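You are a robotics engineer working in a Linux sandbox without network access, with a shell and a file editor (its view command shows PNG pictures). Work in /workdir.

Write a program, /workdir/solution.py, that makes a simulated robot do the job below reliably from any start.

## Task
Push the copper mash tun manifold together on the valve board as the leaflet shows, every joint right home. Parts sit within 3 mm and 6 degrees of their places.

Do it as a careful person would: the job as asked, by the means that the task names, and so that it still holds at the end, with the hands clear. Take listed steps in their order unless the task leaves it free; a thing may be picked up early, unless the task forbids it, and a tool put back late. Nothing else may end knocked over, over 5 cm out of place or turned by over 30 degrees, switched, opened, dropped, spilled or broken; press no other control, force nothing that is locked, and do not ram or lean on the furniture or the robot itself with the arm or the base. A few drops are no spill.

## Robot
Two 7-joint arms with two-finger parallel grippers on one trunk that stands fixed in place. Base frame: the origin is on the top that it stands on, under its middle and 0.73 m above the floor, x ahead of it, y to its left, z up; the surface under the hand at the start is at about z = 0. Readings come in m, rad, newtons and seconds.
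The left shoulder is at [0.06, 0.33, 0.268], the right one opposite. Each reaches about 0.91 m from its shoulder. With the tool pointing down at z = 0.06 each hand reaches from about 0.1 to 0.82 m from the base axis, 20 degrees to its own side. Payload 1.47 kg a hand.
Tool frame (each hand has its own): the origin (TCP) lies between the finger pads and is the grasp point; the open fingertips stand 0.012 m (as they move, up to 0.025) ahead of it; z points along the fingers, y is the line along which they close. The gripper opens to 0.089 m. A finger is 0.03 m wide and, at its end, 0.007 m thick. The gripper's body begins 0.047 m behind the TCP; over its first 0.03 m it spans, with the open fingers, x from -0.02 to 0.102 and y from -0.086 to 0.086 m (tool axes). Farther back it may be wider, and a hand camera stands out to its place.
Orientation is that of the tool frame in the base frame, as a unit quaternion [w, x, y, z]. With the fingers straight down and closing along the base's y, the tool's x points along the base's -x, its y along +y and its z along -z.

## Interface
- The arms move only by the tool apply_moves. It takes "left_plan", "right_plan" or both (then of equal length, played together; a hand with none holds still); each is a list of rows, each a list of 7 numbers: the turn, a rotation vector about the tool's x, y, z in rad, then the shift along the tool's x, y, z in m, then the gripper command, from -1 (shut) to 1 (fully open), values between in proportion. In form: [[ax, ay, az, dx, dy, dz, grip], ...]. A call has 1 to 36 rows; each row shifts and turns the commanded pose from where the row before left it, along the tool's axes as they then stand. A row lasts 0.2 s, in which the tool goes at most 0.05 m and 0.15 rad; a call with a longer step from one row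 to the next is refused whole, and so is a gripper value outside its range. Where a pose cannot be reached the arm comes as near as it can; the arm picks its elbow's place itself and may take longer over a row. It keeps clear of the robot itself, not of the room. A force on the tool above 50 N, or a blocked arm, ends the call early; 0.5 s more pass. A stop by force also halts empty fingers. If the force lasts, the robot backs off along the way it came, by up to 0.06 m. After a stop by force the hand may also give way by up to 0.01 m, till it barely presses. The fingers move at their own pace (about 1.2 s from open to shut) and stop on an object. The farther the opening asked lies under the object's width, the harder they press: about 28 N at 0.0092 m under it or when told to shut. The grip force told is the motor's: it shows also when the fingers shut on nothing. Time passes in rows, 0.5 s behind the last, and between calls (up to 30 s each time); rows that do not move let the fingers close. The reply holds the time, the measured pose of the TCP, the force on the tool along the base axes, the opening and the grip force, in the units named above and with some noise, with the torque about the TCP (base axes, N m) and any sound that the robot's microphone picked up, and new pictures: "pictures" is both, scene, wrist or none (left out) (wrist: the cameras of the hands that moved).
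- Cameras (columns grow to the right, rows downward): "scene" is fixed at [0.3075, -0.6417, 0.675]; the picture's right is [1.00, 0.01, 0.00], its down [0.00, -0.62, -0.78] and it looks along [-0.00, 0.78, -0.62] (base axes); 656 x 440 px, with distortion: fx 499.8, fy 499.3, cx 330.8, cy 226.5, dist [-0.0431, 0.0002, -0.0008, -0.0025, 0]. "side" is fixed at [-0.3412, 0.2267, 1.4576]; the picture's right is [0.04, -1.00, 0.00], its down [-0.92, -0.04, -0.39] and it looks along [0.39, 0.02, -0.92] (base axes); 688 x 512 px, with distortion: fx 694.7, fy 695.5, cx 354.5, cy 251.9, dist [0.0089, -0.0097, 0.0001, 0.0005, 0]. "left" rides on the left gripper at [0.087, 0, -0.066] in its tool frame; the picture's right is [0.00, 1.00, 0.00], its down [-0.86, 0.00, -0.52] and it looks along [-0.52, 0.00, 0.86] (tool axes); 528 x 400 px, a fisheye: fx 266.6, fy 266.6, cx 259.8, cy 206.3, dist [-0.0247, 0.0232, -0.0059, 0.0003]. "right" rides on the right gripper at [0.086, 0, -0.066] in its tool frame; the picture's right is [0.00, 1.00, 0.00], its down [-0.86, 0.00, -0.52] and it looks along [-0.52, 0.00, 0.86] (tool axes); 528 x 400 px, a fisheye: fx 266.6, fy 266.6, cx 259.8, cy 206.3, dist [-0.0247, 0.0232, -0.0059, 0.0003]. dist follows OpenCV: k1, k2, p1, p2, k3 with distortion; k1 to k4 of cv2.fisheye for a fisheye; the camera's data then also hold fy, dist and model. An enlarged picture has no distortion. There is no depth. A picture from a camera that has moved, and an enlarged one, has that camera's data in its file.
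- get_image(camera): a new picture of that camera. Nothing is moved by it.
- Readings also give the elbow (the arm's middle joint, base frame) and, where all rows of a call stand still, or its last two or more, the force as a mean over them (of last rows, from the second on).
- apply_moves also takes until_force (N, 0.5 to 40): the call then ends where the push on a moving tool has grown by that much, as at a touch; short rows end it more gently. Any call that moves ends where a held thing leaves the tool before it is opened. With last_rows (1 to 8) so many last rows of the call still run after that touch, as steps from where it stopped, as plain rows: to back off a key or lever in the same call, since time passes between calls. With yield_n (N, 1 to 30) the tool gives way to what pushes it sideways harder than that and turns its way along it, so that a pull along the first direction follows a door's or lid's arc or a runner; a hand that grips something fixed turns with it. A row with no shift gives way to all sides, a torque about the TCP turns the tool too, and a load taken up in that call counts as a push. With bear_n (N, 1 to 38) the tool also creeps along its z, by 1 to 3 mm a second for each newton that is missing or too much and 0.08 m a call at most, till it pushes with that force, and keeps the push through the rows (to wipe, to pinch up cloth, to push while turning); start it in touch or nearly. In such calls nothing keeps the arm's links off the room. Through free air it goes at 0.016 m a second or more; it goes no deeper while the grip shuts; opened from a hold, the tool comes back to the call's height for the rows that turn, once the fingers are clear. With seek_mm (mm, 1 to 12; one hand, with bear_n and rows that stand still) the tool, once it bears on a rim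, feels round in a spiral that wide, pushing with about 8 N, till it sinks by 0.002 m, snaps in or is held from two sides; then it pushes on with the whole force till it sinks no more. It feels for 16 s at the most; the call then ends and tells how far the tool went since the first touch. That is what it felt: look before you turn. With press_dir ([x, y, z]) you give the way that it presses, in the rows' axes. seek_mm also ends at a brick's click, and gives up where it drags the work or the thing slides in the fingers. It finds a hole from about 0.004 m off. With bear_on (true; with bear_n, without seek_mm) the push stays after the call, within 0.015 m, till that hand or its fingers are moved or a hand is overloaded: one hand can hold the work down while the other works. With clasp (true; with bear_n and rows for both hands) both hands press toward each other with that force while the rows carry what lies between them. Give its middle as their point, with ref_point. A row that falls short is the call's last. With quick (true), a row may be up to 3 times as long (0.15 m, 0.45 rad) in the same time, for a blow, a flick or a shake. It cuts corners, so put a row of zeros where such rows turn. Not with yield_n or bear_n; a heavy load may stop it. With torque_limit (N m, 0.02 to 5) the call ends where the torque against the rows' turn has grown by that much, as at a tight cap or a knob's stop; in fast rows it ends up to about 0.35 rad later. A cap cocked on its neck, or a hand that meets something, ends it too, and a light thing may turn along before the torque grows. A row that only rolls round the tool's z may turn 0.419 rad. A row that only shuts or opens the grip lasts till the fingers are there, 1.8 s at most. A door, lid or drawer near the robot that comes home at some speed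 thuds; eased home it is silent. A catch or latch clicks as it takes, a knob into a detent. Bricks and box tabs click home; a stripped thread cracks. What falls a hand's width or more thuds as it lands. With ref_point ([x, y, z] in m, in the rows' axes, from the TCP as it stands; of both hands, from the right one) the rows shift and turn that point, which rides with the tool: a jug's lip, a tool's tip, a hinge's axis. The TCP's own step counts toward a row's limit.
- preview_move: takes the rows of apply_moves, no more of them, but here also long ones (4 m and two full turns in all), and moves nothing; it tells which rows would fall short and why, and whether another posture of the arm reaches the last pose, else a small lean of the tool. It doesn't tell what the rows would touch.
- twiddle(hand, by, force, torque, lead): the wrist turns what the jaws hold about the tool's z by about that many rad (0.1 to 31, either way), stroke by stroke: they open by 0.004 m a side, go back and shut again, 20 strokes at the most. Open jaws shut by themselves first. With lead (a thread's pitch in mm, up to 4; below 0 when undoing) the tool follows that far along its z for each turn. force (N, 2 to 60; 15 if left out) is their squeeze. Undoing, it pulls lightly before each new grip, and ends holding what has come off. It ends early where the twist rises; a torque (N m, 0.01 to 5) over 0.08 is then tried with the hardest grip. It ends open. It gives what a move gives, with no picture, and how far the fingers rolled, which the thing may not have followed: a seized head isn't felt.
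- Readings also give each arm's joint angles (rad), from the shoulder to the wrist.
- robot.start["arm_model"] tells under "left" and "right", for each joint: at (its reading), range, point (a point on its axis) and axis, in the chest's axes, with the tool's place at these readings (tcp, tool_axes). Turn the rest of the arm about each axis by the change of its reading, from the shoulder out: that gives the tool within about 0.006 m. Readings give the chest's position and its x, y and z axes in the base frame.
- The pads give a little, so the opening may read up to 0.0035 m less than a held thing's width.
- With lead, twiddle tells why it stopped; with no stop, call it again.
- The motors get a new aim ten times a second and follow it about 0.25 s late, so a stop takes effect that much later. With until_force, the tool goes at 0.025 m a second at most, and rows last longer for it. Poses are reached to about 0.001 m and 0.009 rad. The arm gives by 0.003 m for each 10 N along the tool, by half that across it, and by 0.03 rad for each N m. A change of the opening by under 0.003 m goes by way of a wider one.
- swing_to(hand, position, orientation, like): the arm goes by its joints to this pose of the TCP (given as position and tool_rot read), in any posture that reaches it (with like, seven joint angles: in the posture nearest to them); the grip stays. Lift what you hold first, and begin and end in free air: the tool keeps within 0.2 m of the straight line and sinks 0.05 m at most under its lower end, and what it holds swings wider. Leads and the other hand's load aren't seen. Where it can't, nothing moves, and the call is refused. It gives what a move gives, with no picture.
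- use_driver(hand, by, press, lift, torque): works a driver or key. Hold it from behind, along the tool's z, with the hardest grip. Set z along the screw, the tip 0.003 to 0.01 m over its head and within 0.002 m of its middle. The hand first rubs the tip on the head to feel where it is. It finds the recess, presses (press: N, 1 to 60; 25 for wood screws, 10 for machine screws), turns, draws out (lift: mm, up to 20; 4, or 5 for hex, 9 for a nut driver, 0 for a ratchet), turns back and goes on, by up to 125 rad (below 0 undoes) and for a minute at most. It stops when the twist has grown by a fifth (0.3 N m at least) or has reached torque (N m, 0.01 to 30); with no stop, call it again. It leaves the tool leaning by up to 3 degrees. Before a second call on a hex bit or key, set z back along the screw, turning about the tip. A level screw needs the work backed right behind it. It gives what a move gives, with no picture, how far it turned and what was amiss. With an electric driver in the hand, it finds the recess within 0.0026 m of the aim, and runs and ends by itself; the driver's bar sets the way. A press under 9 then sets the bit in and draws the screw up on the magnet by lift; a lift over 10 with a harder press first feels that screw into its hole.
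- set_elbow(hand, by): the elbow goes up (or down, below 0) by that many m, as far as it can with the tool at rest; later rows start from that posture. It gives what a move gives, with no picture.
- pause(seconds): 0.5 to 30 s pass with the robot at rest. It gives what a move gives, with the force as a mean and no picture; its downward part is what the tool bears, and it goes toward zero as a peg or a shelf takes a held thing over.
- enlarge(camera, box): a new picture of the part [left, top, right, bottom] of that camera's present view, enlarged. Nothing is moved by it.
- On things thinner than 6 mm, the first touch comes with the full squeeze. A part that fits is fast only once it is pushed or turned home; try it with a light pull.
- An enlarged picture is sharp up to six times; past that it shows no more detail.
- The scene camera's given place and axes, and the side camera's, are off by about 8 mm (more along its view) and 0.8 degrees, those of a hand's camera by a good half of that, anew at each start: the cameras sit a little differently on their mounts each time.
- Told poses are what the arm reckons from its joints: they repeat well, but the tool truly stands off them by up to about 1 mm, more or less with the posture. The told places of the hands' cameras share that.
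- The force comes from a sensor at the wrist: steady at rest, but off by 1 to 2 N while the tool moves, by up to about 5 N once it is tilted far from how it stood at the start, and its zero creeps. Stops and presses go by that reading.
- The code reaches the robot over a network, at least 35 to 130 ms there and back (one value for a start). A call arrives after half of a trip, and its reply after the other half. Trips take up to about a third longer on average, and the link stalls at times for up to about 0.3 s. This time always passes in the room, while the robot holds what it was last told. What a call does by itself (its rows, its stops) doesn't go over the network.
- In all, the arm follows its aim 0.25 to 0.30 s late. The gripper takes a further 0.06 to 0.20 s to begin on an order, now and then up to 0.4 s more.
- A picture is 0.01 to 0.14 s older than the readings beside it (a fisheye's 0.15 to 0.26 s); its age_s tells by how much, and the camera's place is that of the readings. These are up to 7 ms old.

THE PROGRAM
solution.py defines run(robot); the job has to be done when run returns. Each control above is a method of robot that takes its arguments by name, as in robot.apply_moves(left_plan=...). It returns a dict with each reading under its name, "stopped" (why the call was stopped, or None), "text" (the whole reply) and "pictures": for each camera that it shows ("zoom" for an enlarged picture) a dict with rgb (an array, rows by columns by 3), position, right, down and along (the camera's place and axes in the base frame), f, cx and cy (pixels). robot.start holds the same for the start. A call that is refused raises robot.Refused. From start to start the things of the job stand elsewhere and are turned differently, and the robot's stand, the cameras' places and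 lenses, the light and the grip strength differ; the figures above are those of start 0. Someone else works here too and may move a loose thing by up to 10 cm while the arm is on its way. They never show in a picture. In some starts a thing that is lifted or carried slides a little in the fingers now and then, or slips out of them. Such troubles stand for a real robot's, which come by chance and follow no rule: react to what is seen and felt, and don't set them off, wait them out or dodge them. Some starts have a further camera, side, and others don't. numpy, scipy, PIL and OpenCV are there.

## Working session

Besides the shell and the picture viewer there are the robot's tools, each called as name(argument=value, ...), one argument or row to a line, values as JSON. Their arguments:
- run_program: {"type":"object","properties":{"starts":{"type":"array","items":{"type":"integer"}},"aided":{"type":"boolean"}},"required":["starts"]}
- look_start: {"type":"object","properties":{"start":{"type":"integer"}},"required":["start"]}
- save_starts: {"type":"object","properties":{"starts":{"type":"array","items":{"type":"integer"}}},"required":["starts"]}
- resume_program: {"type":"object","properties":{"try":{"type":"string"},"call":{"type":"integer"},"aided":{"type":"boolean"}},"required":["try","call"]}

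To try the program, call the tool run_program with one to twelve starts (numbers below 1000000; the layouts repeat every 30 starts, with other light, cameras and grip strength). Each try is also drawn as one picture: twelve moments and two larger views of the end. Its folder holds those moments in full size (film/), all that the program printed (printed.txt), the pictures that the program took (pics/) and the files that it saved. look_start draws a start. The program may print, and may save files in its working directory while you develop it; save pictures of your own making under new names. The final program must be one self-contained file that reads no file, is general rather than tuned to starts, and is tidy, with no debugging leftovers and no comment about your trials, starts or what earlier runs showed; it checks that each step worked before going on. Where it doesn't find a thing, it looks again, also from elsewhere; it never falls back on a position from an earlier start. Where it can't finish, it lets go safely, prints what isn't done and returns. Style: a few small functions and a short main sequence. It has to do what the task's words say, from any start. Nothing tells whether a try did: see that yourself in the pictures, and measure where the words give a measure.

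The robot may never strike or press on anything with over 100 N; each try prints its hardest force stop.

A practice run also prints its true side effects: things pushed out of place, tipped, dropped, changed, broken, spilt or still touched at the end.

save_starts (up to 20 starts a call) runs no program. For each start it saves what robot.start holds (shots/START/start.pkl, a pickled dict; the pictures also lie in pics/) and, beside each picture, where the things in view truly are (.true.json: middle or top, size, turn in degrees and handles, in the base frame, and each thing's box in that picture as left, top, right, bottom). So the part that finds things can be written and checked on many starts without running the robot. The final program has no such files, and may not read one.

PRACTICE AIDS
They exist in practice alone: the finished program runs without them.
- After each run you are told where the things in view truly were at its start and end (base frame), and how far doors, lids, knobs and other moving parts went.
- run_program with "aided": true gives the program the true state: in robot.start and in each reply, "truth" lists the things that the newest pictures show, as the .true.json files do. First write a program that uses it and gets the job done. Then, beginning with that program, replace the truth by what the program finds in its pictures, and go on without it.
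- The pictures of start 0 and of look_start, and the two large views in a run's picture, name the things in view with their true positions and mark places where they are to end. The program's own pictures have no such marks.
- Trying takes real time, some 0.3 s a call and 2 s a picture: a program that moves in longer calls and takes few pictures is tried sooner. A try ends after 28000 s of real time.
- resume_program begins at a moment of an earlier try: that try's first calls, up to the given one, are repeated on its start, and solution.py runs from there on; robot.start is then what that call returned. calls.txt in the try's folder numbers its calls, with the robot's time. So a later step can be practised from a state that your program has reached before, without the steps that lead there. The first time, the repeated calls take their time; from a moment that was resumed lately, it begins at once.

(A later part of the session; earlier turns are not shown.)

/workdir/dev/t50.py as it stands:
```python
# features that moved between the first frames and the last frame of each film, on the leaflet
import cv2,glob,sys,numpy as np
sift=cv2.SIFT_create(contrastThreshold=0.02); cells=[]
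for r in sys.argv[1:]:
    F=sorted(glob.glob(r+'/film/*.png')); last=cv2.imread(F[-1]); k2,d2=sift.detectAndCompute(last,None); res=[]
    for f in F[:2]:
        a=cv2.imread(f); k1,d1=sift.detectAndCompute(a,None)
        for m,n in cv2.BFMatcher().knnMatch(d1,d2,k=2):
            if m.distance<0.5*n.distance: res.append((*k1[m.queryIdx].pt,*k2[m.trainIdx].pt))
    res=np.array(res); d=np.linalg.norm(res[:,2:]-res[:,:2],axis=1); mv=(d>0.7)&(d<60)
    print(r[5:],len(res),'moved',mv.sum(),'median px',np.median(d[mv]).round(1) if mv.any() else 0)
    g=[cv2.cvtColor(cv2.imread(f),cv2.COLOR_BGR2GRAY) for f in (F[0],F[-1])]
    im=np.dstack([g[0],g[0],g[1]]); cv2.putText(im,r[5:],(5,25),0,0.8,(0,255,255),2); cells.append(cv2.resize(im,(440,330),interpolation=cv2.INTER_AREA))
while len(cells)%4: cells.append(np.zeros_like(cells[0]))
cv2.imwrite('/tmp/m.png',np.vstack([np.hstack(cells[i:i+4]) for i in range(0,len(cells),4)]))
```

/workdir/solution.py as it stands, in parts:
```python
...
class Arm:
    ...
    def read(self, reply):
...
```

```bash
cd /workdir && md5sum solution.py final_v2.py runs/040_start200/solution.py && cat > dev/check.py <<'E'
# usage: check.py file ; each line: start | board x y yaw | then 15 x "x y yaw" (mm, deg) in the reply's order
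import sys,numpy as np
ORDER='DCDCDCDCTSTSTSE'; P=75
SEATS={'T':[(-P*i,0) for i in range(3)],'S':[(-P*i-P/2,0) for i in range(3)],'E':[(-3*P,0)],'D':[(-P*i,89.5) for i in range(4)],'C':[(-P*i,159) for i in range(4)]}
for l in open(sys.argv[1]):
    s,b,parts=l.split('|'); bx,by,byaw=map(float,b.split()); V=np.array(parts.replace(',',' ').split(),float).reshape(15,3)
    a=np.radians(byaw+180); R=np.array([[np.cos(a),-np.sin(a)],[np.sin(a),np.cos(a)]]); o=np.array([bx,by])+R@(54.6,-79.6)
    E,A,used,at=[],[],set(),{}
    for k,(x,y,yaw) in zip(ORDER,V):
        p=R.T@((x,y)-o)-(8.75*(k=='E'),8.75*(k in 'TE')); d=np.linalg.norm(np.array(SEATS[k])-p,axis=1); i=int(d.argmin()); used.add((k,i)); at[k,i]=p
        E.append((d[i],k)); A.append((abs((yaw-byaw+45)%90-45),k))
    main=[at[k] for k in (('T',0),('T',1),('T',2),('E',0))]
    out=max([main[i][0]-main[i+1][0]-P for i in range(3)]+[at['C',i][1]-main[i][1]-159 for i in range(4)]+[-main[0][0]])
    print(f'{s:4} seats taken {len(used)}/15  worst place {max(E)[0]:.1f} mm ({max(E)[1]})  worst turn {max(A)[0]:.0f} deg ({max(A)[1]})  longest joint pair {out:+.1f} mm')
E
cat > /tmp/r040.txt <<'E'
200|346 -55 -90|337 -75 -90,268 -75 -90,337 -150 -90,267 -150 -90,336 -225 89,268 -225 -90,336 -1 90,268 -1 -90,417 0 -90,426 -38 91,417 -150 -90,426 -112 90,417 -75 -90,426 -188 -92,417 -216 -90
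201|271 53 83|292 147 83,361 139 83,301 221 -96,369 213 84,282 72 84,352 64 83,274 -2 84,343 -9 83,202 81 84,189 45 -97,212 156 83,198 119 -99,193 7 83,208 194 83,220 221 83
202|346 -155 -90|337 -325 90,266 -250 -90,336 -250 -90,268 -175 -90,336 -100 -90,267 -325 -90,336 -175 91,267 -100 -90,417 -100 -90,426 -288 91,417 -175 -90,426 -137 90,417 -250 -90,426 -212 90,418 -317 -91
203|345 245 -90|335 74 -89,266 149 -90,334 224 -89,266 224 -89,335 300 -90,266 300 -90,335 150 -90,267 73 -90,415 300 -91,423 263 89,416 150 -90,423 188 -88,414 226 -90,424 113 90,415 85 -90
204|346 245 -90|336 74 90,266 150 -90,336 150 -90,267 75 -90,337 225 90,267 300 -90,337 300 90,267 225 -90,417 150 -91,426 188 89,417 300 -90,426 263 -90,417 225 -90,425 112 -90,416 83 -90
205|346 54 -93|332 -40 88,269 112 -92,335 35 -93,266 39 -93,329 -115 87,263 -38 -93,339 109 -92,259 -112 -93,416 31 -92,426 68 -93,413 -44 -93,423 -7 -91,419 106 -93,420 -82 -94,409 -110 -93
206|296 95 -90|287 75 90,217 -75 179,286 0 90,217 150 -90,286 -75 90,217 0 -90,286 150 90,218 75 -90,367 75 -89,376 38 -91,367 0 -90,376 113 91,367 150 -90,375 -38 -91,366 -66 -1
207|348 -158 -88|340 -253 92,272 -255 -88,339 -178 92,274 -331 -88,342 -329 92,270 -180 -88,337 -104 92,267 -106 -88,417 -101 -88,427 -138 -88,421 -251 -88,430 -288 -90,419 -176 -89,429 -213 -89,422 -317 -88
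208|349 -16 -91|339 -110 90,269 -110 -90,338 -35 90,268 -184 -90,336 -185 89,270 40 -91,340 40 -90,269 -35 -90,419 -111 -91,428 -73 93,420 39 -91,427 -149 86,419 -35 -91,428 2 89,417 -177 -91
209|336 -245 -89|329 -416 -89,256 -192 -89,327 -341 -89,259 -418 -89,327 -267 91,258 -342 -90,326 -191 -89,258 -268 -89,407 -190 -89,416 -302 -90,408 -340 -90,416 -227 -91,407 -265 -89,417 -377 92,409 -406 -89
210|346 245 -90|336 75 -90,266 300 -90,337 150 90,268 75 -90,336 299 -90,266 150 -89,337 225 -90,268 224 -90,417 299 -90,426 112 -92,417 150 -89,426 262 90,417 225 -90,426 188 90,417 83 0
211|346 345 -90|337 325 -90,267 325 -90,337 251 -90,267 250 -90,336 175 -90,267 400 -90,336 400 90,267 175 -90,417 325 -90,425 363 91,417 400 -90,426 288 90,417 251 -90,426 213 89,417 184 -89
E
cat > /tmp/r038.txt <<'E'
21|271 53 83|292 146 83,360 138 83,301 220 -96,369 213 83,283 71 83,352 63 84,274 -3 84,342 -10 84,203 80 83,190 44 83,211 155 83,198 119 84,194 6 83,207 193 81,220 221 83
22|346 -155 -90|336 -325 -90,268 -251 -90,337 -250 -90,267 -176 -90,337 -100 -90,267 -325 -90,336 -175 91,267 -100 -90,417 -175 -90,426 -287 -92,418 -100 -89,426 -212 -89,417 -250 -90,426 -137 -91,417 -316 -90
23|346 245 -90|336 75 -90,268 150 -90,337 225 -90,267 226 -90,336 300 -90,268 300 -90,337 151 -90,268 75 -90,417 300 -90,426 262 -90,417 150 -90,426 113 88,418 225 -90,427 188 -91,416 84 -90
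24|346 245 -90|337 76 90,267 151 -90,337 151 90,267 75 -90,336 226 -90,267 301 -90,337 300 -90,268 225 -90,417 150 -90,426 188 92,417 300 -90,425 263 -90,416 226 -90,426 113 -90,417 85 -90
25|346 54 -93|332 -41 87,269 112 -93,336 34 -93,265 37 -93,329 -116 88,263 -38 -93,339 108 87,259 -113 -93,416 29 -93,426 66 87,413 -45 -92,423 -8 -92,419 104 -93,420 -83 -93,410 -111 -93
26|296 95 -90|286 76 90,217 -75 -180,285 -74 -90,217 150 -91,285 1 90,215 0 -91,286 150 -90,216 75 -90,367 75 -91,375 38 90,367 0 -90,376 113 90,367 150 -90,376 -37 90,367 -65 -91
27|348 -158 -88|341 -254 91,272 -255 -89,340 -179 92,275 -331 -89,343 -329 92,270 -180 -88,337 -104 -88,268 -106 -88,418 -102 -88,428 -139 -88,422 -251 -88,432 -288 90,420 -177 -89,430 -214 -89,423 -318 -88
28|349 -15 -91|338 -109 90,269 -109 -91,339 -34 -91,269 -184 -90,337 -184 89,271 41 -91,340 40 89,270 -34 -90,418 -110 -91,429 2 90,420 39 -90,428 -73 88,420 -35 -91,427 -148 91,418 -176 -91
29|336 -245 -89|329 -416 -89,256 -192 -89,328 -340 -89,259 -417 -89,326 -266 -89,257 -341 -89,326 -191 91,258 -267 -89,407 -189 -90,416 -301 91,408 -339 -89,415 -226 90,407 -264 -89,418 -377 92,409 -406 -91
E
python3 dev/check.py /tmp/r040.txt; echo; python3 dev/check.py /tmp/r038.txt; echo; python3 dev/t50.py runs/040_* | tr '\n' ';'; echo; grep -c slipped runs/040_*/printed.txt | tr '\n' ' '
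python3 - <<'E'
import glob,cv2,numpy as np
cells=[]
for r in sorted(glob.glob('/workdir/runs/040_*')):
    im=cv2.imread(sorted(glob.glob(r+'/film/*.png'))[-1]); cv2.putText(im,r[-3:],(30,30),0,0.9,(0,255,255),2); cells.append(im)
cv2.imwrite('/tmp/ends.png',np.vstack([np.hstack(cells[i:i+3]) for i in range(0,12,3)]))
E
```

```text
a16be3827f0c3841e421987be3ceda82  solution.py
a16be3827f0c3841e421987be3ceda82  final_v2.py
a16be3827f0c3841e421987be3ceda82  runs/040_start200/solution.py
200  seats taken 15/15  worst place 1.5 mm (C)  worst turn 2 deg (S)  longest joint pair +0.0 mm
201  seats taken 15/15  worst place 1.9 mm (C)  worst turn 2 deg (S)  longest joint pair +0.7 mm
202  seats taken 15/15  worst place 1.5 mm (C)  worst turn 1 deg (S)  longest joint pair +0.8 mm
203  seats taken 15/15  worst place 2.3 mm (T)  worst turn 2 deg (S)  longest joint pair +1.0 mm
204  seats taken 15/15  worst place 1.0 mm (S)  worst turn 1 deg (T)  longest joint pair +0.8 mm
205  seats taken 15/15  worst place 1.9 mm (D)  worst turn 2 deg (S)  longest joint pair +0.1 mm
206  seats taken 15/15  worst place 1.5 mm (C)  worst turn 1 deg (T)  longest joint pair +0.0 mm
207  seats taken 15/15  worst place 2.4 mm (E)  worst turn 2 deg (S)  longest joint pair +0.0 mm
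208  seats taken 15/15  worst place 2.7 mm (T)  worst turn 4 deg (S)  longest joint pair +1.0 mm
209  seats taken 15/15  worst place 1.6 mm (C)  worst turn 2 deg (S)  longest joint pair +0.8 mm
210  seats taken 15/15  worst place 1.5 mm (C)  worst turn 2 deg (S)  longest joint pair +0.8 mm
211  seats taken 15/15  worst place 1.7 mm (D)  worst turn 1 deg (S)  longest joint pair +0.8 mm

21   seats taken 15/15  worst place 2.0 mm (S)  worst turn 2 deg (S)  longest joint pair +0.4 mm
22   seats taken 15/15  worst place 1.5 mm (C)  worst turn 2 deg (S)  longest joint pair +0.8 mm
23   seats taken 15/15  worst place 1.7 mm (D)  worst turn 2 deg (S)  longest joint pair +0.8 mm
24   seats taken 15/15  worst place 1.7 mm (D)  worst turn 2 deg (S)  longest joint pair +1.0 mm
25   seats taken 15/15  worst place 1.8 mm (D)  worst turn 1 deg (T)  longest joint pair +1.0 mm
26   seats taken 15/15  worst place 1.8 mm (D)  worst turn 1 deg (T)  longest joint pair +1.8 mm
27   seats taken 15/15  worst place 1.7 mm (E)  worst turn 2 deg (S)  longest joint pair +1.1 mm
28   seats taken 15/15  worst place 2.4 mm (C)  worst turn 2 deg (S)  longest joint pair +0.0 mm
29   seats taken 15/15  worst place 1.5 mm (C)  worst turn 2 deg (E)  longest joint pair +0.8 mm

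040_start200 380 moved 49 median px 1.3;040_start201 356 moved 48 median px 1.2;040_start202 326 moved 38 median px 1.1;040_start203 311 moved 44 median px 1.0;040_start204 418 moved 37 median px 1.2;040_start205 471 moved 35 median px 1.0;040_start206 301 moved 47 median px 1.1;040_start207 594 moved 43 median px 1.2;040_start208 346 moved 38 median px 1.0;040_start209 360 moved 24 median px 1.2;040_start210 444 moved 51 median px 1.1;040_start211 305 moved 19 median px 1.3;
runs/040_start200/printed.txt:0 runs/040_start201/printed.txt:0 runs/040_start202/printed.txt:3 runs/040_start203/printed.txt:0 runs/040_start204/printed.txt:2 runs/040_start205/printed.txt:0 runs/040_start206/printed.txt:0 runs/040_start207/printed.txt:0 runs/040_start208/printed.txt:0 runs/040_start209/printed.txt:0 runs/040_start210/printed.txt:0 runs/040_start211/printed.txt:0 
```

View /tmp/ends.png

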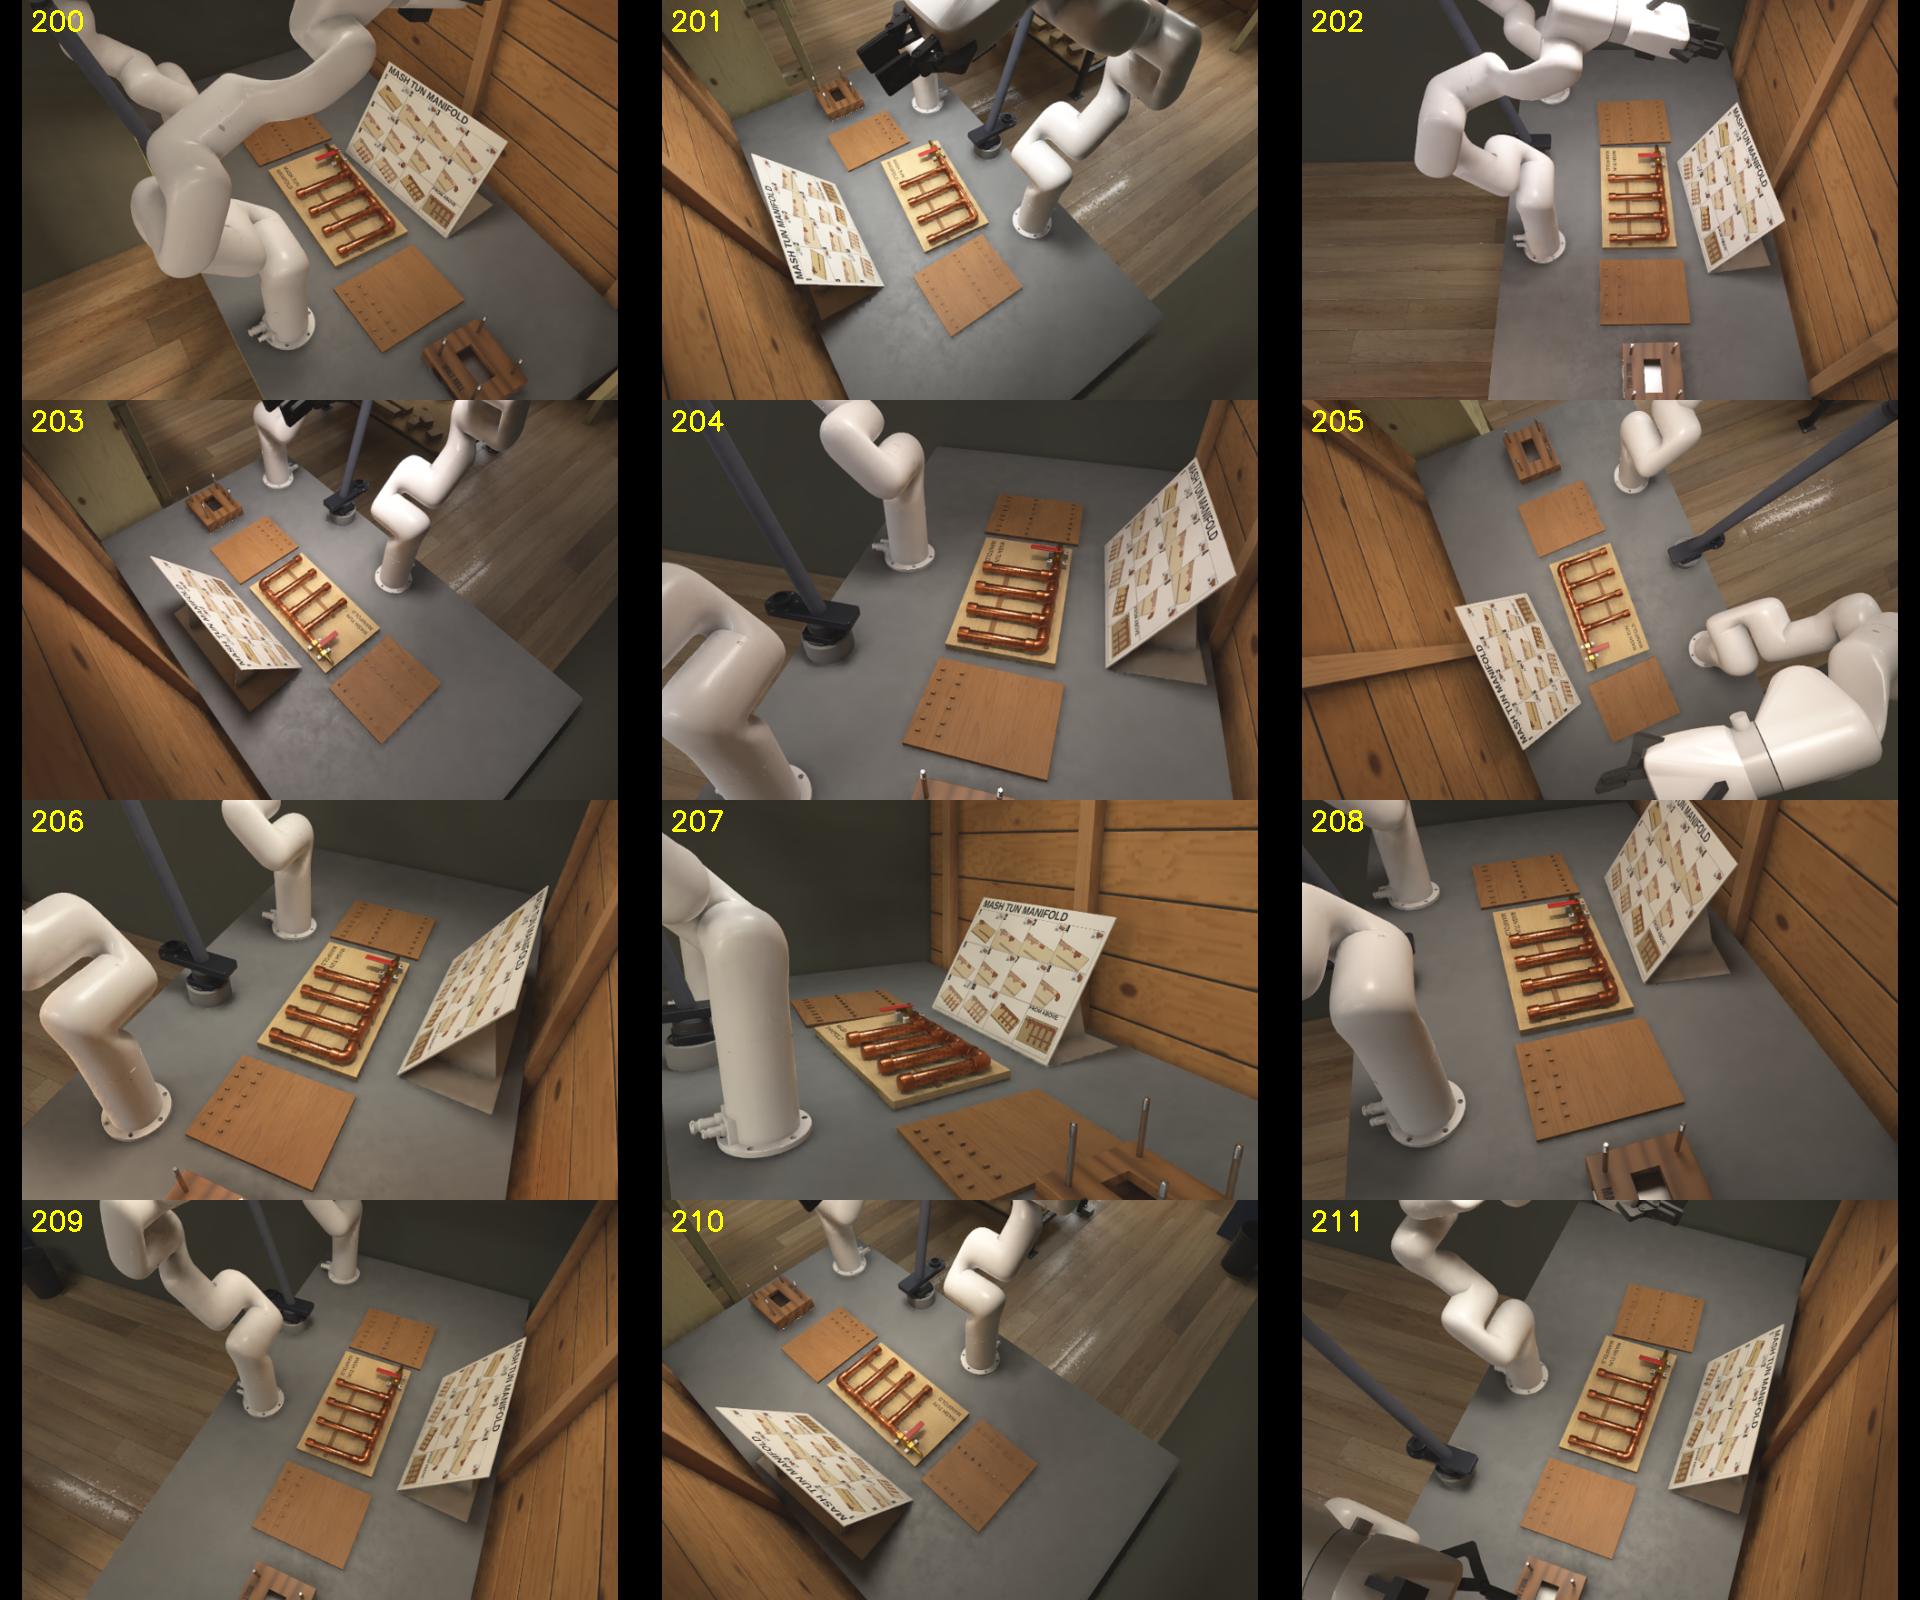

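```bash
cd /workdir && md5sum solution.py final_v2.py && python3 -c "import ast;ast.parse(open('solution.py').read());print('parses')" && wc -l solution.py && grep -nE "open\(|imwrite|imread|pickle|np\.load|truth" solution.py || echo "no file access or truth use"
```

```text
a16be3827f0c3841e421987be3ceda82  solution.py
a16be3827f0c3841e421987be3ceda82  final_v2.py
parses
1570 solution.py
no file access or truth use
```

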